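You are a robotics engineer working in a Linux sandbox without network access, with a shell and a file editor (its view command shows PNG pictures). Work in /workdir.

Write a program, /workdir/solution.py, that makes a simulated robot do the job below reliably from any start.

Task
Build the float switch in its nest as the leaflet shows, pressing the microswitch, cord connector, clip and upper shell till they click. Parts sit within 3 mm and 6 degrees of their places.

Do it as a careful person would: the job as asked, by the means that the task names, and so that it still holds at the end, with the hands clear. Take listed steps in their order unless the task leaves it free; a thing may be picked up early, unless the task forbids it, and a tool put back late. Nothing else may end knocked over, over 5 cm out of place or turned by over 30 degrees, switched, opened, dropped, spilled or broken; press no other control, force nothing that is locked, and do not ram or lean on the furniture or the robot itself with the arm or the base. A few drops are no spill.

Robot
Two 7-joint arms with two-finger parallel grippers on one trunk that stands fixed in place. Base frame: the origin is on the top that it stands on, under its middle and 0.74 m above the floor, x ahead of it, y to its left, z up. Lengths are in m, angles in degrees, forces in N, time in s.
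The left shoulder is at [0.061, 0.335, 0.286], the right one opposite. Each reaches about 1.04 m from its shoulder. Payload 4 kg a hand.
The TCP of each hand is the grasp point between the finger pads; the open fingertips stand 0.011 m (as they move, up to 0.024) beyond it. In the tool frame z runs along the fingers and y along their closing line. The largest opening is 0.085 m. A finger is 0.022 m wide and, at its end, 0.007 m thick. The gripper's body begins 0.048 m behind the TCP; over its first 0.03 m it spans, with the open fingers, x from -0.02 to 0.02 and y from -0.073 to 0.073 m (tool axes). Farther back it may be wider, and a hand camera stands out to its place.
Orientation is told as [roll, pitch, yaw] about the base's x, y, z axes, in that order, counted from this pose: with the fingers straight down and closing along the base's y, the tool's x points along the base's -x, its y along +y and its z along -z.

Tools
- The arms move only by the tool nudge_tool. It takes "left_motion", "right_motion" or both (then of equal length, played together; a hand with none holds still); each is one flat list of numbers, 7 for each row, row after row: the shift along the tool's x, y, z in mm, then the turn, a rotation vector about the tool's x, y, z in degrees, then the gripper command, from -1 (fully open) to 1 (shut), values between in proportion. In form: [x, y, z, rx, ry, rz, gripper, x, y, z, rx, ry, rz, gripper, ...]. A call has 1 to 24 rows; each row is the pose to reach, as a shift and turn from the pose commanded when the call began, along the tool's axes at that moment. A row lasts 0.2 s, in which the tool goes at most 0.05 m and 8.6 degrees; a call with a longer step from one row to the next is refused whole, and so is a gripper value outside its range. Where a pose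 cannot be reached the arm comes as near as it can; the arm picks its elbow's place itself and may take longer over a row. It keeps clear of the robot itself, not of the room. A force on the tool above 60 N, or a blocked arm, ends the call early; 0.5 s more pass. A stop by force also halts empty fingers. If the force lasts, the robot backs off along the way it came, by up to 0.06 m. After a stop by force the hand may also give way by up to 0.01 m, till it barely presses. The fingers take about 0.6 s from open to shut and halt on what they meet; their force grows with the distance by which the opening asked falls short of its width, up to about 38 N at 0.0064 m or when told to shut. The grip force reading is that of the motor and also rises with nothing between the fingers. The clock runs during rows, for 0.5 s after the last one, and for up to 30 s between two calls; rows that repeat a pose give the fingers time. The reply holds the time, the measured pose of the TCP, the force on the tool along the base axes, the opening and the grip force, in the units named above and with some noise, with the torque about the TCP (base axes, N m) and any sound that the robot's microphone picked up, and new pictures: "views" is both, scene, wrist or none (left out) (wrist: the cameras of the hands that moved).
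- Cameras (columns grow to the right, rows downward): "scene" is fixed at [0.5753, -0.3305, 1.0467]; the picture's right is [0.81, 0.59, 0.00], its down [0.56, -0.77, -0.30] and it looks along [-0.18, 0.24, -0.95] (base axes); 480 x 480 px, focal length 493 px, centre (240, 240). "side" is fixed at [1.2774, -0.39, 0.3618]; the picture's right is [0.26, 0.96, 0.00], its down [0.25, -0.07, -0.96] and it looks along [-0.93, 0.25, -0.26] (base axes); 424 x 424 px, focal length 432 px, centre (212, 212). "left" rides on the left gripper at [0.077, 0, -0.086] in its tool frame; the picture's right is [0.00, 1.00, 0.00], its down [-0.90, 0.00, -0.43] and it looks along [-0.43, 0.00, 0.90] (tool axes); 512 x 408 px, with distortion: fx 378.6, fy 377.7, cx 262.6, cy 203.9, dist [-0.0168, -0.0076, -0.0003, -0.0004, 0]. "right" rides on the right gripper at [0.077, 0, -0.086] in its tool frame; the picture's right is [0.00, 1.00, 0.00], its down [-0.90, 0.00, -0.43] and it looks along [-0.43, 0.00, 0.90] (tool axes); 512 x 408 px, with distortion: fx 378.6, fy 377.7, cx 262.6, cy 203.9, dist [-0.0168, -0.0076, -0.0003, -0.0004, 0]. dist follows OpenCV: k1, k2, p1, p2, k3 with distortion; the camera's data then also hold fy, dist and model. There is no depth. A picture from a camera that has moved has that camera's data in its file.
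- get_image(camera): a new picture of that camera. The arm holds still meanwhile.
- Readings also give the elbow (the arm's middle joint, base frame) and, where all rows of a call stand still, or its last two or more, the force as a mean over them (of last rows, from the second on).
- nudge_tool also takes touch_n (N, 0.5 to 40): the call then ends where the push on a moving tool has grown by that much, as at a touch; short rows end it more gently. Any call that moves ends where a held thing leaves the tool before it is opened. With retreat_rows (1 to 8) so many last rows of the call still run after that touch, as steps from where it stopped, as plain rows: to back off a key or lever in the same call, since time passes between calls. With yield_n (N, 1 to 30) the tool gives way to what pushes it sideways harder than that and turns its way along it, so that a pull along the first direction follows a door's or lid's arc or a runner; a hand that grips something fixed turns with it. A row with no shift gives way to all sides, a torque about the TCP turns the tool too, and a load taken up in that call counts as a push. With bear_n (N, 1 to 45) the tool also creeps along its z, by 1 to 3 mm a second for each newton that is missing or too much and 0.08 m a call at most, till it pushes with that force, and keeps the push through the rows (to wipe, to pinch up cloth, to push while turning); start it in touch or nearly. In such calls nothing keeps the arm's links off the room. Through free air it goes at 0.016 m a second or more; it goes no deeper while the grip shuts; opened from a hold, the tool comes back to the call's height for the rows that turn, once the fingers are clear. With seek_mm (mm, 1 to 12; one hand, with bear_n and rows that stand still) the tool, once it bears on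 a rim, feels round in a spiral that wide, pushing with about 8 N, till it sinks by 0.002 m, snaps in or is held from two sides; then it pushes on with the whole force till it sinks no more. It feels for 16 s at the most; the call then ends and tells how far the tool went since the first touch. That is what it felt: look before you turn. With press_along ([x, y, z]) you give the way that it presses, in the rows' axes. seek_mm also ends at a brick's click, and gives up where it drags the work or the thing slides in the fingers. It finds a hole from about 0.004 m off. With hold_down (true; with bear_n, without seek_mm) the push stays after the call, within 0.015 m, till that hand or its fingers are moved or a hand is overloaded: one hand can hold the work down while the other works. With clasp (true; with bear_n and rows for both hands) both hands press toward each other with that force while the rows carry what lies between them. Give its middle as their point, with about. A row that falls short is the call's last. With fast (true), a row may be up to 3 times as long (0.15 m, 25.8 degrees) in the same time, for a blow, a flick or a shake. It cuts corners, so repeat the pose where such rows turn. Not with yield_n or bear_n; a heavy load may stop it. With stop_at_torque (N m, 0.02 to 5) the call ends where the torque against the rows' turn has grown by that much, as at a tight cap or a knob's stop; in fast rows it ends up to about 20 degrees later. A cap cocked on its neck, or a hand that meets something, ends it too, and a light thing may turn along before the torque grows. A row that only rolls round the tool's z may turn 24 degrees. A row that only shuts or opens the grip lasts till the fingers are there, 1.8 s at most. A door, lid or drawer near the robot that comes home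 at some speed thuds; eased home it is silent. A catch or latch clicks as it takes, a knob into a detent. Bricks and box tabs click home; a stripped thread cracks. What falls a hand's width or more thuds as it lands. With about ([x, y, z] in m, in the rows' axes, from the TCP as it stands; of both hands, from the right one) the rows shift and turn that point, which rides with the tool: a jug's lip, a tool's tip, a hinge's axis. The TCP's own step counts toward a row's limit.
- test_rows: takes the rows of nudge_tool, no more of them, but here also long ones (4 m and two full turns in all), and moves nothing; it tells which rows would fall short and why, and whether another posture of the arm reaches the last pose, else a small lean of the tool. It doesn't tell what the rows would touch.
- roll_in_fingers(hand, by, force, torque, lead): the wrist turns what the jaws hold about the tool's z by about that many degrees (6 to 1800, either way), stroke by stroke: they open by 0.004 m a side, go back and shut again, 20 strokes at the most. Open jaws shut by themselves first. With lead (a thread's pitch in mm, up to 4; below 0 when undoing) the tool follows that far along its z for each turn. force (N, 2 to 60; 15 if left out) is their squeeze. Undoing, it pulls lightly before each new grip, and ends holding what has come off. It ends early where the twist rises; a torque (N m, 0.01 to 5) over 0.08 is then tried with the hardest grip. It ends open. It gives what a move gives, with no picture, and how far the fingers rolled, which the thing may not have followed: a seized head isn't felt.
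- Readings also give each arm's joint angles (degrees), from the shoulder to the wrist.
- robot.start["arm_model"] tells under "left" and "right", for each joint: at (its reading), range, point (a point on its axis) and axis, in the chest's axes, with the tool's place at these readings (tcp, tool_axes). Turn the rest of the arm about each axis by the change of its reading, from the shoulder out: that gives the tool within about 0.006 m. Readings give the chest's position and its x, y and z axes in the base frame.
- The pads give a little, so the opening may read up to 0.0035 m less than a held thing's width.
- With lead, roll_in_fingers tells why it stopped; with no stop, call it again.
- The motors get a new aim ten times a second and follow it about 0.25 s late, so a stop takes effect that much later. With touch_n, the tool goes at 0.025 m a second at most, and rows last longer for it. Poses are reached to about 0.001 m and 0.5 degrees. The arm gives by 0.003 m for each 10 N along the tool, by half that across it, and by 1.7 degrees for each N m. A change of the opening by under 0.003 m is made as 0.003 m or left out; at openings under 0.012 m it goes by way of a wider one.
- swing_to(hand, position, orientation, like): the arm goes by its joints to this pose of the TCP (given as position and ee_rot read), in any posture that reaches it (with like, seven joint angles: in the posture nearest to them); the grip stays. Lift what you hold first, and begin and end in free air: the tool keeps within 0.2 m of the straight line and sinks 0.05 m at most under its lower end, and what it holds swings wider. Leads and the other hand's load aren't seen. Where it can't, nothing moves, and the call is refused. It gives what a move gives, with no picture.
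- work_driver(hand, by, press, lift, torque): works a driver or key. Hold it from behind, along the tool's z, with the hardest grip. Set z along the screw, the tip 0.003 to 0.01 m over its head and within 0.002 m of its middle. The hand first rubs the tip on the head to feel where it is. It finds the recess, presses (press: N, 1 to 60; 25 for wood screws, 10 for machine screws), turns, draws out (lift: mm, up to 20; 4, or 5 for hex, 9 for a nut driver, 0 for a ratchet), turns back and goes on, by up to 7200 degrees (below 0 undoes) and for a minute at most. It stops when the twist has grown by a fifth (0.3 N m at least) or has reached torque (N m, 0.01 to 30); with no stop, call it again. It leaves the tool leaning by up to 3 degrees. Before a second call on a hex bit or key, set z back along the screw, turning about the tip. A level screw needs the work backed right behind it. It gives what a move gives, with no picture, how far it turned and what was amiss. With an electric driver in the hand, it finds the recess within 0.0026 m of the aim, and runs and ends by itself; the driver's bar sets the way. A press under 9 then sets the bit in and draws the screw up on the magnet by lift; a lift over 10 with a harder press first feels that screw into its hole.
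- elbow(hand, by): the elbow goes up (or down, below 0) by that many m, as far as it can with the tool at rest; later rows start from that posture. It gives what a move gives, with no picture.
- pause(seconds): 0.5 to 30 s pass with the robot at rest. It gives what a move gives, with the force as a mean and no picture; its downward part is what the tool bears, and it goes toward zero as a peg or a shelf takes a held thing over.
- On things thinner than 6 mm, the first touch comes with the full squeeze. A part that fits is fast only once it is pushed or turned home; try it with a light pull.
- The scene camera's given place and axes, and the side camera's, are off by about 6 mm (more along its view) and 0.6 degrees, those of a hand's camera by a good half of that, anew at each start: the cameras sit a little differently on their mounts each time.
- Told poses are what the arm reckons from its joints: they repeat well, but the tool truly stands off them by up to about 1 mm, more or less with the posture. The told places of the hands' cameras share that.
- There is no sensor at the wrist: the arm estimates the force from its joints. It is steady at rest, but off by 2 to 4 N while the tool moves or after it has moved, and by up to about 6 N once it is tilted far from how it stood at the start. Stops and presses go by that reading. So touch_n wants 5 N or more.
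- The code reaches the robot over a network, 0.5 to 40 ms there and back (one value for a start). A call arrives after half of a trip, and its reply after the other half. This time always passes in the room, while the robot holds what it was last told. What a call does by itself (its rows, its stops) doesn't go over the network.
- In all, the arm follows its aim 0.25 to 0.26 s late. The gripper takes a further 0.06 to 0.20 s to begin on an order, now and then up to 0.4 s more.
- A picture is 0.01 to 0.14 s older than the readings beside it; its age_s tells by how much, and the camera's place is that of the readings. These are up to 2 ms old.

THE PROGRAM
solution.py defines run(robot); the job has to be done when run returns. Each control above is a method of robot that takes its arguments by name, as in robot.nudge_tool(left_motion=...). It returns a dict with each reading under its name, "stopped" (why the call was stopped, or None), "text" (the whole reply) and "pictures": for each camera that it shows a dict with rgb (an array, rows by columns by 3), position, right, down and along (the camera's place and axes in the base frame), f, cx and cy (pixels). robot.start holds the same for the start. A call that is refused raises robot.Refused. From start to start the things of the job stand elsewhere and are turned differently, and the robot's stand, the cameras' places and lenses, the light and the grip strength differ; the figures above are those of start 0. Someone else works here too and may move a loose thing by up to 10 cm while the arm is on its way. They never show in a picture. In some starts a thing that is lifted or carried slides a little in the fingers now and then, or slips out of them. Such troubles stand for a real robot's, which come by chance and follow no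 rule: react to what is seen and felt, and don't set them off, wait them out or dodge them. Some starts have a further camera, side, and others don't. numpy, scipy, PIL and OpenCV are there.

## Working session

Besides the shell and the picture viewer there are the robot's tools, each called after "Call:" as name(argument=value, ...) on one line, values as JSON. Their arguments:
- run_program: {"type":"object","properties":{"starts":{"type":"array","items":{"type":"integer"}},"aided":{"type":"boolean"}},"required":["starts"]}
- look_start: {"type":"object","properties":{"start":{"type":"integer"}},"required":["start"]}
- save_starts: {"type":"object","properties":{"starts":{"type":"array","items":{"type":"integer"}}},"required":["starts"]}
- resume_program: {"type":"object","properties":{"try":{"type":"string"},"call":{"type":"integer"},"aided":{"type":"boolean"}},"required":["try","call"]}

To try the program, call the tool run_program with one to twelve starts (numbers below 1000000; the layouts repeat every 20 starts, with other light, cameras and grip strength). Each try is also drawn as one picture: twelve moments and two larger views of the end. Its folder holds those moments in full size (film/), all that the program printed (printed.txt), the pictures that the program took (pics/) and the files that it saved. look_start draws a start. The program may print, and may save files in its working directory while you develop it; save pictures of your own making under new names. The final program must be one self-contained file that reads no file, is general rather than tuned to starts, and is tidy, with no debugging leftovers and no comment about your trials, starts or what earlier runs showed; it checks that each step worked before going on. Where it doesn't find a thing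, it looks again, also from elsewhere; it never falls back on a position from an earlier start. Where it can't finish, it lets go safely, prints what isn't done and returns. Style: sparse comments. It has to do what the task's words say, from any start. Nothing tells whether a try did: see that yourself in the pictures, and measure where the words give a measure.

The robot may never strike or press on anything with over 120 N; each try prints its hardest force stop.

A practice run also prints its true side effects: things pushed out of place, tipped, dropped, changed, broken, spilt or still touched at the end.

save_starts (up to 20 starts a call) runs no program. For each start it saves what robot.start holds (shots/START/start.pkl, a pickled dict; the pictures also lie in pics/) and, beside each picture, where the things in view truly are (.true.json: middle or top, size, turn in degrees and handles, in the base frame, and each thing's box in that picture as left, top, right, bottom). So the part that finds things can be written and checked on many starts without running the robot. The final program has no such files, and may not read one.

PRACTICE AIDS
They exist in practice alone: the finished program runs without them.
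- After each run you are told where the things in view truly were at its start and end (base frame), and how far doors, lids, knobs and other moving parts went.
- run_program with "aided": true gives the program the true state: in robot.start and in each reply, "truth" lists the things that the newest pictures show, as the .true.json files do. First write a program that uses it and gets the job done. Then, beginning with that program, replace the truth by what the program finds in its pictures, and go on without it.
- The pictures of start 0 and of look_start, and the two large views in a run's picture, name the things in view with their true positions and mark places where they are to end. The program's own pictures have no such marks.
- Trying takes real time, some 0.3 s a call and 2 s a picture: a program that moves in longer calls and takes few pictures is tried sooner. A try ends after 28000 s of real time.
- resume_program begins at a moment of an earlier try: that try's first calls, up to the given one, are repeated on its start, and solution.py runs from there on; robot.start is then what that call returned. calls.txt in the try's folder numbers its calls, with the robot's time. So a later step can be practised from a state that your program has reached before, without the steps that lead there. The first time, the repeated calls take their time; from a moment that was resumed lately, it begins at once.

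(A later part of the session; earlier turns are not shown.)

```bash
cd /workdir; wc -l src/*.py; cat src/10_head.py src/40_arm.py
```

```text
   82 src/10_head.py
  143 src/20_mesh.py
  168 src/25_parts.py
  282 src/30_view.py
   96 src/35_chart.py
  344 src/40_arm.py
  364 src/50_cell.py
  404 src/60_build.py
 1883 total
"""Builds the float switch in its nest, in the leaflet's order.

Parts are found by colour, measured by fitting edge models to the hand cameras'
pictures, measured again in the fingers, set in and, where they snap, pressed
till the microphone reports the click.
"""
import collections
import contextlib
import copy
import functools
import itertools
import math

import cv2
import numpy as np
from numpy.linalg import inv
from scipy import ndimage
from scipy.spatial import ConvexHull
from scipy.spatial.transform import Rotation

MM = 0.001
UP = np.array([0.0, 0.0, 1.0])


class Trouble(Exception):
    """A step went wrong in a way that another attempt may mend."""


# ---------------------------------------------------------------- geometry

def frame(R=np.eye(3), p=(0, 0, 0)):
    T = np.eye(4)
    T[:3, :3], T[:3, 3] = R, p
    return T


def shift(x=0.0, y=0.0, z=0.0):
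    return frame(p=(x, y, z))


def turn(x=0.0, y=0.0, z=0.0):
    return frame(Rotation.from_euler('xyz', [x, y, z], degrees=True).as_matrix())


def apply(T, pts):
    return np.asarray(pts) @ T[:3, :3].T + T[:3, 3]


def twist(v):
    return frame(Rotation.from_rotvec(v[3:]).as_matrix(), v[:3])


def rotvec(T):
    return Rotation.from_matrix(T[:3, :3]).as_rotvec(degrees=True)


def heading(T):
    return math.degrees(math.atan2(T[1, 0], T[0, 0]))


def lean(T):
    return math.degrees(math.acos(np.clip(T[2, 2], -1, 1)))


def angle(A, B):
    return np.linalg.norm(rotvec(inv(A) @ B))


def upright(T, z=0.0):
    return shift(T[0, 3], T[1, 3], z) @ turn(z=heading(T))


def wrap(a):
    return (a + 180) % 360 - 180


def unit(v):
    return v / np.maximum(np.linalg.norm(v, axis=-1, keepdims=True), 1e-12)


DOWN = frame(np.diag([-1.0, 1.0, -1.0]))

# ---------------------------------------------------------------- arms

def hand_spheres(opening):
    """Spheres (x, y, z, radius in the tool frame) that cover the gripper and its cameras."""
    half = opening / 2
    rows = [(0, 0, -0.125, 0.045), (0, 0, -0.08, 0.043), (0.077, 0, -0.092, 0.028), (0.05, 0, -0.12, 0.025),
            (0.05, 0.025, -0.165, 0.032), (0.05, -0.025, -0.165, 0.032), (-0.05, 0, -0.11, 0.028)]
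    for s in (-1, 1):
        rows += [(0, s * (half + 0.005), 0.005, 0.013), (0, s * (half + 0.012), -0.02, 0.017),
                 (0, s * (half * 0.5 + 0.033), -0.055, 0.022)]
    return np.array(rows)


HAND_POINTS = np.vstack([sphere[:3] + sphere[3] * unit(np.array(list(itertools.product((-1, 0, 1), repeat=3))))
                         for sphere in hand_spheres(0)[:7]])
MAST = np.array([(0, 0, 0.03, 0.06), (0.055, 0, 0.09, 0.04), (-0.08, 0, 0.1, 0.05)]
                + [(-0.005 - 0.2 * z, 0, z, 0.035) for z in np.arange(0.1, 0.7, 0.04)])
HEAD = np.array([(-0.1, 0, 0.72, 0.11)])


def gap(a, b):
    """Least distance between two sets of spheres."""
    return (np.linalg.norm(a[:, None, :3] - b[None, :, :3], axis=2) - a[:, None, 3] - b[None, :, 3]).min()


class Chain:
    """Kinematics of one arm in the base frame."""

    def __init__(self, start, side):
        m = start['arm_model'][side]
        chest = frame(np.array(start['chest axes'], float).T, start['chest position'])
        self.mirror = 1 if side == 'right' else -1
        self.at = np.array(m['at'], float)
        self.low, self.high = np.array(m['range'], float).T
        self.point = apply(chest, m['point'])
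        self.axis = unit(np.array(m['axis'], float) @ chest[:3, :3].T)
        self.tool = chest @ frame(Rotation.from_matrix(np.array(m['tool_axes']).T).as_matrix(), m['tcp'])
        self.K = np.array([np.cross(np.eye(3), a) for a in self.axis])
        self.K2 = self.K @ self.K
        self.foot = self.point[0, :2]

    def forward(self, q):
        a = np.radians(q - self.at)[:, None, None]
        steps = np.eye(3) + np.sin(a) * self.K + (1 - np.cos(a)) * self.K2
        R, t = np.eye(3), np.zeros(3)
        pts, axes = np.empty((7, 3)), np.empty((7, 3))
        for i in range(7):
            pts[i], axes[i] = R @ self.point[i] + t, R @ self.axis[i]
            R = R @ steps[i]
            t = pts[i] - R @ self.point[i]
        return frame(R, t) @ self.tool, pts, axes

    def solve(self, T, swivel=0.0, seed=None):
        """Elbow-up joint angles for a tool pose, with the third joint at swivel; None if out of reach."""
        wrist = T[:3, 3] - 0.3095 * T[:3, 2]
        out = wrist - [*self.foot, self.point[1, 2]]
        span = np.linalg.norm(out)
        if not 0.247 < span < 0.728:
            return None
        if seed is None:
            j1 = self.mirror * math.degrees(math.atan2(out[1], out[0]))
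            j4 = 180 - math.degrees(math.acos((0.2758 - span ** 2) / 0.2645))
            j2 = math.degrees(math.acos(out[2] / span) - math.acos((0.0783 + span ** 2) / (0.8416 * span)))
            j7 = wrap(self.mirror * heading(T) - j1)
            seed = [j1, j2, 0, j4, 0, 180 - j2 - j4, j7]
        q = np.array(seed, float)
        free = np.arange(7) != 2
        for _ in range(60):
            q[2] += np.clip(swivel - q[2], -10, 10)
            now, pts, axes = self.forward(q)
            e = np.r_[T[:3, 3] - now[:3, 3], 0.3 * np.radians(rotvec(T @ inv(now)))]
            if np.linalg.norm(e) < 1e-4 and q[2] == swivel:
                q[6] = wrap(q[6])
                return q if self.within(q) else None
            J = np.vstack([np.cross(axes, now[:3, 3] - pts).T, 0.3 * axes.T])[:, free]
            dq = J.T @ np.linalg.solve(J @ J.T + 2e-5 * np.eye(6), e)
            q[free] += np.degrees(dq * min(1, 0.3 / np.abs(dq).max()))
        return None

    def within(self, q):
        """Whether a posture keeps off the joints' limits and off a straight wrist, where the elbow swings about."""
        margin = np.array([5, 5, 5, 1, 5, 3, 8])
        return bool(np.all(q > self.low + margin) and np.all(q < self.high - margin) and abs(q[5]) > 15)

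    def spheres(self, q, opening=0.085):
        """Spheres over the base, the links and the hand, and the tool's pose."""
        T, pts, _ = self.forward(q)
        base = np.array([(*self.foot, z, 0.055) for z in np.arange(0.03, 0.32, 0.045)])
        links = [np.c_[np.linspace(pts[a], pts[b], n)[1:], np.full(n - 1, r)]
                 for a, b, n, r in ((1, 3, 9, 0.058), (3, 5, 8, 0.053), (5, 6, 5, 0.046))]
        hand = hand_spheres(opening)
        hand[:, :3] = apply(T, hand[:, :3])
        return base, np.vstack(links), hand, T


class Arm:
    """One arm: its readings, its camera, straight moves of the tool and planned swings."""

    def __init__(self, cell, side):
        self.cell, self.side = cell, side
        self.chain = Chain(cell.robot.start, side)
        self.command, self.load = -1.0, None
        self.mount, self.calibrated = np.eye(4), False
        self.offset, self.stray, self.gaps = np.zeros(3), np.eye(4), []
        self.aim = self.pose
        self.register(cell.robot.start['pictures'][side])

    def read(self, key):
        return np.array(self.cell.last[f'{self.side}_{key}'], float)

    @property
    def pose(self):
        return shift(*self.read('position') - self.offset) @ turn(*self.read('ee_rot')) @ DOWN

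    @property
    def joints(self):
        return self.read('joint angles')

    @property
    def width(self):
        return float(self.read('width'))

    @property
    def other(self):
        return next(a for a in self.cell.arms if a is not self)

    def register(self, picture):
        """Splits what the told TCP and the told camera disagree by into an offset in the room and one on the hand."""
        tool = told_pose(picture) @ inv(CAMERA)
        self.gaps.append(np.c_[np.eye(3), tool[:3, :3], self.read('position') - tool[:3, 3]])
        # While the hand points down, the two can't be told apart in height; the one in the room is small.
        height = np.clip(np.array(self.gaps)[:, 2, 6].mean(), -0.0003, 0.0012)
        prior = np.diag([0.15, 0.15, 10, 0.3, 0.3, 0.1]) @ np.c_[np.eye(6), [0, 0, height, 0, 0, 0]]
        rows = np.vstack([prior, *self.gaps])
        offset, on_hand = np.split(np.linalg.lstsq(rows[:, :6], rows[:, 6], rcond=None)[0], 2)
        self.aim = shift(*self.offset - offset) @ self.aim
        self.offset, self.stray = offset, inv(CAMERA) @ shift(*on_hand) @ CAMERA

    def look(self):
        picture = self.cell.robot.get_image(camera=self.side)['pictures'][self.side]
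        self.register(picture)
        return View(picture, self)

    def calibrate(self):
        """Finds how the camera sits on the hand from its pictures of the finger pads."""
        found = []
        for width in (0.07, 0.055, 0.04, 0.025, 0.06, 0.045, 0.03):
            self.open(width)
            view, pads = self.look(), pad_model(self.width)
            view.fingers = view.fingers[:0]
            hits = matches(view, pads, [view.tool @ shift(z=z * MM) for z in range(-27, 28, 3)], 0.016, level=False)
            T, share = best_of(fit([view], pads, T, (5, 5, 5, 0.35, 0.35, 0.35), view.tool,
                                   spreads=(4, 3, 2, 1.3, 1, 0.8, 0.8)) for _, T in ranked(hits)[:3])
            mount = inv(CAMERA) @ inv(T) @ view.pose
            note('mount', self.side, mount[:3, 3] / MM, rotvec(mount), share)  # dbg
            if share > 0.45:
                found.append(np.r_[mount[:3, 3], np.radians(rotvec(mount))])
            if len(found) == 4:
                self.mount, self.calibrated = twist(np.median(found, axis=0)), True
                return
        raise Trouble(f'the {self.side} camera does not show its fingers')

    def check(self):
        stopped = self.cell.last['stopped']
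        halted = stopped and 'as was asked' not in stopped
        if halted:
            self.aim = self.pose
        if self.load and self.width < max(self.load.width - 0.005, 0.002):
            part, self.load = self.load.part, None
            part.lose(apply(self.pose, (0, 0, 0.02)))
            raise Trouble(f'the {part.name} slipped out of the fingers')
        if halted:
            raise Trouble(stopped)

    def arrive(self):
        """In free air the commanded pose, which rows count from, is near the measured one."""
        off = inv(self.aim) @ self.pose
        if np.linalg.norm(off[:3, 3]) > 0.0018 or np.linalg.norm(rotvec(off)) > 0.9:
            note('NOTE resync', pose_text(off))  # dbg
            self.aim = self.pose

    def rows(self, poses, **options):
        """Plays poses of the tool; tells whether it ran to the end rather than stopping at a touch."""
        steps = [inv(self.aim) @ T for T in poses]
        flat = [float(v) for D in steps for v in (*D[:3, 3] / MM, *rotvec(D), self.command)]
        stopped = self.cell.call('nudge_tool', **{f'{self.side}_motion': flat}, **options)['stopped']
        passed = [self.aim] + self.through(poses, 0.0001) if stopped else poses[-1:]
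        here = self.pose[:3, 3]
        self.aim = min(passed, key=lambda T: np.linalg.norm(T[:3, 3] - here))
        self.check()
        return not stopped

    def through(self, poses, pace):
        """Poses at most a pace apart that lead from the commanded one through some others."""
        steps = []
        for a, b in zip([self.aim, *poses], poses):
            D = inv(a) @ b
            v = np.r_[D[:3, 3], np.radians(rotvec(D))]
            n = max(1, math.ceil(np.linalg.norm(v[:3]) / pace), math.ceil(np.linalg.norm(v[3:]) / 0.1))
            steps += [a @ twist(v * i / n) for i in range(1, n + 1)]
        return steps

    def play(self, poses, pace, **options):
        steps = self.through(poses, pace) + [poses[-1]]
        return all(self.rows(steps[i:i + 24], **options) for i in range(0, len(steps), 24))

    def rise(self, by, pace=0.02):
        self.play([shift(z=by) @ self.aim], pace)
        self.arrive()

    def rise_clear(self):
        """Takes the fingers and what they hold above everything on the bench."""
        pts = [finger_points(self.width)]
        if self.load:
            pts.append(apply(self.load.pose, self.load.part.model.vertices))
        short = self.cell.headroom() - apply(self.pose, np.vstack(pts))[:, 2].min()
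        if short > 0.004:
            self.rise(short)

    def approach(self, T):
        """Goes to a pose through what should be free air."""
        if not self.play([T], 0.005, touch_n=9):
            raise Trouble(f'the {self.side} hand met something on its way')
        self.arrive()

    def feel(self, *poses):
        """Goes slowly through some poses and stops at a touch; tells whether it got to the end."""
        return self.play(poses, 0.001, touch_n=7)

    def open(self, width):
        self.command, self.load = float(np.clip(1 - width / 0.0425, -1, 1)), None
        self.rows([self.aim] * 2)

    def clearance(self, q, opening=0.085, others=None):
        """Least distance of the arm in a posture from the room, the mast and the other arm."""
        base, links, hand, _ = self.chain.spheres(q, opening)
        body = np.vstack([links, hand])
        others = self.other.joints if others is None else others
        fixed = np.vstack([MAST, HEAD, *self.other.chain.spheres(others)[:3]])
        return min(gap(body, fixed), gap(hand, base), self.cell.room_gap(body))

    def path_clear(self, a, b, floor, opening, need):
        n = max(2, int(np.abs(b - a)[:6].max() / 3), int(abs(b[6] - a[6]) / 12))
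        for q in np.linspace(a, b, n + 1)[1:]:
            if self.chain.forward(q)[0][2, 3] < floor or self.clearance(q, opening) < need:
                return False
        return True

    def level_path(self, a, b):
        """Postures between two others that keep the tool's height as on a straight line."""
        za, zb = (self.chain.forward(q)[0][2, 3] for q in (a, b))
        mid = (a + b) / 2
        T = self.chain.forward(mid)[0]
        sag = T[2, 3] - (za + zb) / 2
        if abs(sag) < 0.006 + 0.15 * abs(za - zb) or max(abs(a[2]), abs(b[2])) > 50:
            return [b]
        q = self.chain.solve(shift(z=-sag) @ T, mid[2], mid)
        return [b] if q is None else self.level_path(a, q) + self.level_path(q, b)

    def route(self, goal, opening):
        start = self.joints
        ends = [self.chain.forward(q)[0] for q in (start, goal)]
        floor = min(T[2, 3] for T in ends) - 0.012
        need = min(0.012, self.clearance(start, opening) - 0.003, self.clearance(goal, opening) - 0.003)

        def through(vias):
            path = [start]
            for q in [*vias, goal]:
                path += self.level_path(path[-1], q)
            ok = all(self.path_clear(a, b, floor, opening, need) for a, b in zip(path, path[1:]))
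            return path[1:] if ok else None

        path = through([])
        if path:
            return path
        rng = np.random.default_rng(0)
        for trial in range(400):
            spread = 0.04 + trial * 0.0008
            vias = []
            for share in ([rng.uniform(0.2, 0.8)] if trial % 3 == 0 else [rng.uniform(0, 0.3), rng.uniform(0.7, 1)]):
                q = start + share * (goal - start)
                p = self.chain.forward(q)[0][:3, 3] + rng.normal(size=3) * spread * [1, 1, 0]
                p[2] = max(p[2], floor + 0.012) + max(0, rng.normal() * (spread - 0.06))
                via = self.chain.solve(shift(*p) @ DOWN @ turn(z=180), float(np.clip(q[2], -40, 40)))
                if via is None:
                    via = self.chain.solve(shift(*p) @ DOWN @ turn(z=90), float(np.clip(q[2], -40, 40)))
                if via is not None:
                    via[6] = (start[6] if share < 0.3 else goal[6]) if len(vias) or share < 0.3 else q[6]
                    vias.append(via)
            if vias and all(self.clearance(q, opening) > need for q in vias):
                path = through(vias)
                if path:
                    return path
        raise Trouble(f'no free way for the {self.side} arm')

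    def swing(self, q, splits=2):
        """Goes to a posture by the joints; where that is refused, in two halves."""
        T = self.chain.forward(q)[0]
        rpy = Rotation.from_matrix((T @ DOWN)[:3, :3]).as_euler('xyz', degrees=True)
        try:
            self.cell.call('swing_to', hand=self.side, position=(T[:3, 3] + self.offset).tolist(),
                           orientation=rpy.tolist(), like=q.tolist())
        except self.cell.robot.Refused:
            if not splits:
                raise
            self.swing((self.joints + q) / 2, splits - 1)
            return self.swing(q, splits - 1)
        self.aim = T
        self.arrive()
        self.check()

    def posture(self, poses, opening=0.085, need=0.008, others=None):
        """Joint angles for the first pose, with an elbow that suits all of the poses, and a cost."""
        cost = None
        for swivel in (0, 20, -20, 40, -40):
            qs = []
            for T in poses:
                q = self.chain.solve(T, swivel, qs[-1] if qs else None)
                if q is None or (qs and abs(q[6] - qs[-1][6]) > 90):
                    break
                qs.append(q)
            else:
                room = min(self.clearance(q, opening, others) for q in qs)
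                if room > need:
                    return qs[0], abs(swivel) / 40 + max(0, 0.04 - room) / 0.02
                cost = math.inf
        return None, cost

    def rests(self):
        """Folded postures that hold the hand high."""
        turns = (30, 60, 5) if self.side == 'left' else (-55, -20, 10)
        return [np.array([j1, -6, 0, 66, 0, 108, np.clip(self.joints[6], -150, 150)]) for j1 in turns]

    def go(self, goal):
        if np.abs(goal - self.joints).max() > 1.5:
            self.rise_clear()
            for q in self.route(goal, max(self.width, 0.03)):
                self.swing(q)

    def park(self):
        if self.pose[2, 3] < 0.5:
            self.go(next((q for q in self.rests() if self.clearance(q) > 0.02), self.rests()[0]))
```

```bash
cd /workdir; kill -- -$(cat /tmp/bash_jobs.1000/a6aea61ea5aa/pid); cp -r src src_041; cat src/50_cell.py
```

```text
# ---------------------------------------------------------------- the bench and what is on it

NEST = Model(nest_solids())
BOLTS = Model([loft([level(circle(x, y, 5, 6), z) for z in (7, 12)]) for x in (-71, 81) for y in (-41, 41)])
SEAT = shift(z=0.008)
SHEET = Model([box(-215, 215, -3, 300, -1, 0)])
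SHEET_SLOPE = 63.2
AHEAD = shift(0.35, -0.15)
LOOKOUTS = ((0, 0), (0.22, 0.08), (-0.22, 0.08), (0.2, -0.2), (-0.2, -0.2), (0, 0.1), (0, -0.15))


def on_bench(pose):
    return lean(pose) < 1.5 and pose[2, 3] < 0.003


class Relief:
    """How high some triangles stand over each millimetre of the bench, with a margin round them."""
    CORNER, SIZE = np.array([-0.5, -1.0]), 1700

    def __init__(self, faces):
        heights, tops = np.zeros((self.SIZE, self.SIZE), np.float32), faces[..., 2].max(1)
        for k in np.argsort(tops):
            cv2.fillConvexPoly(heights, self.cells(faces[k]), float(tops[k]))
        self.heights = cv2.dilate(heights, cv2.getStructuringElement(cv2.MORPH_ELLIPSE, (5, 5)))

    def cells(self, pts):
        return np.clip(np.round((pts[:, :2] - self.CORNER) / MM), 0, self.SIZE - 1).astype(np.int32)

    def under(self, pts):
        column, row = self.cells(pts).T
        return self.heights[row, column]

    def room(self, pts):
        """The least height of some points over it."""
        return (pts[:, 2] - self.under(pts)).min()


class Cell:
    """The robot, and where the nest, the leaflet and the parts were last seen."""

    def __init__(self, robot):
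        self.robot, self.last, self.clicks = robot, robot.start, 0
        self.arms = [Arm(self, 'right'), Arm(self, 'left')]
        self.parts, self.built = leaflet_parts(), []
        self.nest = self.surveyed = self.leaflet = self.scene_fix = self.charts = None

    def call(self, name, **arguments):
        self.last = getattr(self.robot, name)(**arguments)
        trace(self, name, arguments)  # dbg
        self.clicks += sum(line.count('snap') + line.count('click')
                           for line in self.last['text'].splitlines() if line.startswith('heard'))
        return self.last

    def room_gap(self, spheres):
        """Least distance of spheres from the leaflet and the wall behind it."""
        z, radius = spheres[:, 2], spheres[:, 3]
        if self.leaflet is None:
            return (z - radius - 0.24).min()
        across, depth, _ = apply(inv(self.leaflet), spheres[:, :3]).T
        slope = math.radians(SHEET_SLOPE)
        sheet = np.max([z * math.cos(slope) - depth * math.sin(slope), z - 0.27, np.abs(across) - 0.22], axis=0)
        back = self.nest[:2, 1] * np.sign(self.nest[:2, 1] @ self.leaflet[:2, 1])
        wall = max(self.leaflet[:2, 3] @ back + 0.2, *(arm.chain.foot @ back + 0.11 for arm in self.arms))
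        return (np.minimum(sheet, wall - spheres[:, :2] @ back) - radius).min()

    def relief(self, leave):
        """The nest and all parts but one."""
        faces = [NEST.faces(self.nest), BOLTS.faces(self.nest)]
        for part in self.parts:
            if part is not leave and part.pose is not None:
                faces.append(part.model.faces(part.pose))
            elif part is not leave and part.spot is not None:
                drum = loft([level(circle(0, 0, 0.7 * part.radius / MM), z) for z in (0, part.model.high[2] / MM)])
                faces.append(Model([drum]).faces(shift(*part.spot)))
        return Relief(np.vstack(faces))

    def top(self):
        """The height of what is built."""
        return max([NEST.high[2]] + [part.pose[2, 3] + part.model.high[2] for part in self.built])

    def headroom(self):
        """The height at which the fingers and their load pass over everything."""
        return max(self.top(), 0.029) + 0.025 + 0.025 * any(part.astray for part in self.parts)

    def body(self, viewer=None):
        """Spheres over the robot, but for the arm that holds the camera."""
        spheres = [MAST]
        for arm in self.arms:
            spheres += arm.chain.spheres(arm.joints, arm.width)[:1 if arm is viewer else 3]
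        return np.vstack(spheres)

    def covers(self, leave=None):
        """The faces of the nest and of what is built in it."""
        return [NEST.faces(self.nest)] + [part.model.faces(part.pose) for part in self.built if part is not leave]

    def chart(self, view):
        fixed = [] if self.leaflet is None else [SHEET.faces(self.leaflet @ turn(x=SHEET_SLOPE)), *self.covers()]
        return Chart(view, self.body(view.arm) if view.body is None else view.body, fixed)

    def reach(self, arm, poses, opening):
        """A posture for the first of some poses, its cost, and where the other arm is to rest."""
        other = arm.other
        rests = ([other.joints] if other.pose[2, 3] > 0.5 else []) + other.rests()
        for k, rest in enumerate(rests):
            if other.clearance(rest, others=arm.rests()[0]) > 0.01:
                q, cost = arm.posture(poses, opening, others=rest)
                if q is not None:
                    return q, cost + 0.3 * k, rest
                if cost is None:
                    break
        return None, math.inf, None

    def bring(self, arm, q, rest):
        if np.abs(arm.other.joints - rest)[:6].max() > 2:
            if arm.other.clearance(rest) < 0.01:
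                arm.park()
            arm.other.go(rest)
        arm.go(q)
        if not arm.calibrated:
            arm.calibrate()

    def look_at(self, spot, height=0.07, after=None):
        """A picture of a place by the hand that gets there most easily; after a view, from another side."""
        options = []
        for arm in [after.arm] if after else self.arms:
            out = unit(np.r_[spot[:2] - arm.chain.foot, 0])
            for extra, back, tilt in ((0, 0, 0), (0, 0.04, 8), (0.03, 0.07, 20), (0.06, -0.06, -15), (0.08, 0.12, 32)):
                tip = shift(*spot * [1, 1, 0] - back * out + (height + extra) * UP)
                lean_out = twist(np.r_[0, 0, 0, math.radians(tilt) * np.cross(out, UP)])
                found = []
                for yaw in heading(arm.pose @ DOWN) + (np.arange(90, 271, 45) if after else np.arange(0, 360, 45)):
                    T = tip @ lean_out @ turn(z=yaw) @ DOWN @ shift(0.4 * (height - 0.07), 0, -0.02)
                    q, cost, rest = self.reach(arm, [T], 0.07)
                    if q is not None:
                        travel = np.abs(q - arm.joints).max() / 90 + 0.5 * (arm.other.pose[2, 3] < 0.5)
                        found.append((cost + travel + abs(tilt) / 4, arm, q, rest))
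                options += found
                if found:
                    break
        if not options:
            raise Trouble('no hand camera can get there')
        _, arm, q, rest = min(options, key=lambda option: option[0])
        self.bring(arm, q, rest)
        if arm.width < 0.02:
            arm.open(0.06)
        return arm.look()

    def overviews(self):
        """Pictures of the bench: the scene camera's, then a hand camera's from high over one place after another."""
        for arm in self.arms:
            arm.park()
        view = View(self.robot.get_image(camera='scene')['pictures']['scene'])
        view.told, view.body = self.scene_fix @ view.told, self.body()
        yield view
        for x, y in LOOKOUTS:
            try:
                view = self.look_at(apply(AHEAD if self.nest is None else self.nest, (x, y, 0)), 0.3)
            except Trouble:
                continue
            view.body = self.body(view.arm)
            yield view

    def survey(self):
        """Finds the nest, the leaflet and the parts."""
        for arm in self.arms:
            if arm.pose[2, 3] < 0.35:
                arm.rise(0.36 - arm.pose[2, 3], pace=0.03)
        self.nest = self.leaflet = None
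        self.scene_fix, views, charts = np.eye(4), [], []
        for view in self.overviews():
            views.append(view)
            charts.append(self.chart(view))
            if self.nest is None:
                rough, score = charts[-1].nest()
                note('nest', pose_text(rough), score)  # dbg
                if score < 0.62:
                    continue
                self.nest, by_scene = rough, view.arm is None
            leaflet, score, source = best_of((*chart.leaflet(self.nest), chart) for chart in charts)
            note('leaflet', pose_text(leaflet), score)  # dbg
            if score > 0.7 - 0.05 * len(views):
                self.leaflet = leaflet
                if self.measure_nest():
                    break
                self.nest = self.leaflet = None
        else:
            raise Trouble('the nest and the leaflet are not to be seen')
        if by_scene:
            self.scene_fix = shift(*(self.nest - rough)[:2, 3])
            views[0].told = self.scene_fix @ views[0].told
        if source is charts[0]:
            self.leaflet = self.scene_fix @ self.leaflet
        self.charts = [self.chart(view) for view in views]
        for part in self.parts:
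            spots = sorted((spot for chart in self.charts for spot in chart.spots(part)), key=lambda spot: spot[0])
            part.spot = next((spot for misfit, spot in spots if misfit < 2), None)
            note('spot', part.name, part.spot, [round(m, 1) for m, _ in spots[:3]])  # dbg

    def measure_nest(self):
        """Takes a close look at the nest; tells whether it is there."""
        view, found = self.look_at(self.nest[:3, 3], 0.1), []
        for way in (0, 180):
            _, T = ranked(matches(view, NEST, [self.nest @ turn(z=way + a) for a in range(-6, 7, 2)], 0.03))[0]
            found.append(refine(view, NEST, T, 0.015, (4, 4, 1, 0.1, 0.1, 2), yaws=range(-4, 5, 2)))
        self.nest, share = best_of(found)
        self.surveyed = self.nest
        note('nest', pose_text(self.nest), share, [round(s, 2) for _, s in found])  # dbg
        return share > 0.45

    def home(self, part):
        """Where a part belongs, going by the built part that it sits in."""
        shell, cage, home = self.parts[0], self.parts[3], self.nest @ SEAT @ part.place
        base = cage if part.name in ('striker', 'steel ball', 'clip') else shell
        return home if part is base else upright(base.pose @ inv(base.place) @ part.place, home[2, 3])

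    def in_place(self, part, pose):
        """Whether a pose is a part's place, or just above it."""
        off = min((inv(self.home(part)) @ pose @ turn(z=a) for a in part.turns), key=lambda T: abs(heading(T)))
        square = part.round or np.linalg.norm(rotvec(off)) < 4.5
        return square and np.linalg.norm(off[:2, 3]) < 0.0024 and -0.002 < off[2, 3] < 0.0035

    def update(self, view):
        """Measures the nest again, and the shell and the cage, which have some play."""
        load = view.arm.load
        hand = [load.part.model.faces(view.tool @ load.pose)] if load else []
        sigma, others = (1.5, 1.5, 0.7, 0.05, 0.05, 0.5), self.covers()[1:] + hand
        near = fit([view], NEST, self.nest, sigma, others=others)
        afresh = refine(view, NEST, self.surveyed, 0.006, sigma, others, yaws=(-1, 0, 1))
        nest, share = afresh if afresh[1] > near[1] + 0.03 else near
        text = 'nest moved %s %.2f' % (pose_text(inv(self.nest) @ nest), share)  # dbg
        moved = upright(nest, nest[2, 3]) @ inv(self.nest) if share > 0.45 else np.eye(4)
        self.nest = moved @ self.nest
        for part in self.built:
            part.pose = moved @ part.pose
        for k, part in enumerate(self.built):
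            if part.name in ('lower shell', 'ball cage'):
                T, share = fit([view], part.model, part.pose, (0.7, 0.7, 0.1, 0.05, 0.05, 0.7),
                               others=self.covers(part) + hand, spreads=(2, 1.5, 1, 0.8))
                text += ' / %s %s %.2f' % (part.name, pose_text(inv(self.home(part)) @ T), share)  # dbg
                if share > 0.42:
                    moved = upright(T, part.pose[2, 3]) @ inv(part.pose)
                    for later in self.built[k:]:
                        later.pose = moved @ later.pose
        note(text)  # dbg

    def track(self, view, part, reach):
        """Measures a part again that should be where it was."""
        T, share = refine(view, part.model, part.pose, reach, FLAT if on_bench(part.pose) else (2, 2, 0.7, 1, 1, 3))
        note('track', pose_text(T), share)  # dbg
        if share < 0.7 * part.least or backward(view, part, T, share):
            part.astray |= part.misses > 0
            part.misses += 1
            raise Trouble(f'the {part.name} is not as it was seen')
        part.pose = frame(part.pose[:3, :3], T[:3, 3]) if part.round else T

    def recognise(self, view, chart, part, spot):
        """The pose of a part that stands on the bench within 2 cm of a spot, or None."""
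        yaws = [0] if part.round else range(0, 360 // len(part.turns), 8)
        found = []
        for _, T in ranked(matches(view, part.model, [shift(*spot[:2]) @ turn(z=yaw) for yaw in yaws], 0.02)):
            if len(found) < 4 and all(abs(wrap(heading(T) - heading(tried))) > 20 for tried, _ in found):
                found.append(refine(view, part.model, T, 0.006, FLAT, yaws=(0, -4, 4)))
        T, share = best_of(found + [refine(view, part.model, best_of(found)[0] @ part.half_turn, 0.003, FLAT)])
        misfit = chart.mismatch(part, apply(T, part.model.middle))
        note('recognise', part.name, share, pose_text(T), 'colour', misfit)  # dbg
        if share < part.least or misfit > (25 if share > 0.65 else 9):
            return None
        return shift(*T[:3, 3]) if part.round else T

    def places(self, part):
        """Where to look for a part: where it was, then wherever a fresh overview shows something like it."""
        if part.spot is not None:
            yield part.spot
        for limit in (2.5, 6):
            for view in self.overviews():
                yield from [spot for misfit, spot in self.chart(view).spots(part)[:3] if misfit < limit]
            part.astray = True
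            yield self.nest[:3, 3]

    def find(self, part):
        """Measures where a part lies, and the parts that stand close by."""
        part.pose = None
        for spot in self.places(part):
            view = self.look_at(spot, 0.1 if part.astray else 0.07)
            chart = self.chart(view)
            if part.astray:
                poses = [self.recognise_astray(view, part)]
            else:
                poses = (self.recognise(view, chart, part, s) for s in [s for _, s in chart.spots(part)[:2]] + [spot])
            part.pose = next((T for T in poses if T is not None), None)
            if part.pose is not None:
                part.spot = apply(part.pose, part.model.middle) * [1, 1, 0]
                for other in self.parts:
                    if other is not part and other not in self.built:
                        self.notice(view, chart, other, part)
                return
        part.steps += 3
        raise Trouble(f'the {part.name} is nowhere to be seen')

    def notice(self, view, chart, other, part):
        for misfit, spot in chart.spots(other)[:1]:
            if misfit < 3 and part.radius < np.linalg.norm(spot - part.spot) < part.radius + other.radius + 0.04:
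                T = self.recognise(view, chart, other, spot)
                if T is not None and np.linalg.norm(T[:3, 3] - part.spot) > part.radius:
                    other.pose, other.spot = T, T[:3, 3]

    def guesses(self, view, chart, part, relief):
        """Ways in which a part may lie on the bench or the nest, going by one picture; the likeliest first."""
        over_nest = apply(self.nest, [(x * MM, y * MM, 0) for x in range(-75, 90, 40) for y in (-40, 0, 40)])
        over_nest[:, 2] = 0.7 * relief.under(over_nest)
        spots = [spot for _, spot in chart.spots(part)[:3]] + list(over_nest[view.inside(view.project(over_nest), 20)])
        hits = [hit for spot in spots
                for hit in matches(view, part.model, [shift(*spot) @ T for T in part.lies()], 0.025)]
        note('guesses', part.name, [round(s, 2) for s, _ in ranked(hits)[:8]])  # dbg
        return part.distinct(ranked(hit for hit in hits if hit[0] > 1.5), 16, 25)

    def judge(self, views, bench, part, T, trust):
        """A pose with its score and with the share of its edges that two views show, each times the trust in it."""
        middle = apply(T, part.model.middle)
        score, share = agreement(views, part.model, T, self.covers())
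        misfit = part.mismatch(surface_colour(views[0], part.model, T, self.covers()) - bench)
        if any(np.linalg.norm((middle - other.spot)[:2]) < other.radius + 0.004
               for other in self.parts if other is not part and other.spot is not None):
            trust *= 0.7
        note('   judge', 'score', score, 'share', share, 'colour', misfit, trust, (middle / MM).round(1), 'yaw', heading(T), 'lean', lean(T)) if VERBOSE else 0  # dbg
        trust *= misfit < 25 and apply(T, part.model.vertices)[:, 2].min() > -0.004
        return T, score * trust, share * trust

    def recognise_astray(self, view, part):
        """The pose of a part that may lie anyhow, from a picture and a second one from another side; or None."""
        chart, model, relief = self.chart(view), part.model, self.relief(part)
        known = [(NEST, self.nest)] + [(other.model, other.pose) for other in self.built]
        sifted = [sift(view, part, chart.bench, known)]
        guesses = self.guesses(sifted[0], chart, part, relief)
        if not guesses:
            return None
        views, found = [view, self.look_at(apply(guesses[0], model.middle), 0.1, after=view)], [(None, 0, 0)]
        for T in guesses:
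            ray = apply(T, model.middle) - view.pose[:3, 3]
            T = shift(*-ray * apply(T, model.vertices)[:, 2].min() / ray[2]) @ T
            if not relief.under(apply(T, [model.middle]))[0]:
                T, _ = refine(view, model, T, 0.003, FLAT, self.covers(), yaws=(0, -4, 4))
                T, _ = fit(views, model, T, FLAT, shift(*T[:3, 3]), self.covers())
                found.append(self.judge(views, chart.bench, part, T, 1.0))
        sifted.append(sift(views[1], part, chart.bench, known))
        tried = []
        for middle in (apply(T, model.middle) for T in guesses):
            if best_of(found)[2] < 0.5 and len(tried) < 2 and all(np.linalg.norm(middle - p) > 0.02 for p in tried):
                tried.append(middle)
                for T in tumble(sifted, part, middle):
                    T, _ = fit(views, model, T, (2, 2, 2) + (0.01 if part.round else 5,) * 3,
                               shift(*apply(T, model.middle)), self.covers())
                    propped = relief.under(apply(T, model.vertices)).any()
                    found.append(self.judge(views, chart.bench, part, T, 0.9 if propped else 0.7))
        T, _, share = best_of(found)
        note('astray', part.name, 'score', _, 'share', share, *([] if T is None else [(apply(T, model.middle) / MM).round(1), 'yaw', heading(T), 'lean', lean(T)]), truth_world(part))  # dbg
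        if share < 0.9 * part.least:
            return None
        if part.flip is None:
            return shift(*T[:3, 3]) if part.round else T
        note('print', [print_shows(v, S) for S in (T, T @ part.flip) for v in views])  # dbg
        return max((T, T @ part.flip),
                   key=lambda S: 0.02 * S[:3, 2] @ part.top + part.printed * sum(print_shows(v, S) for v in views))
```

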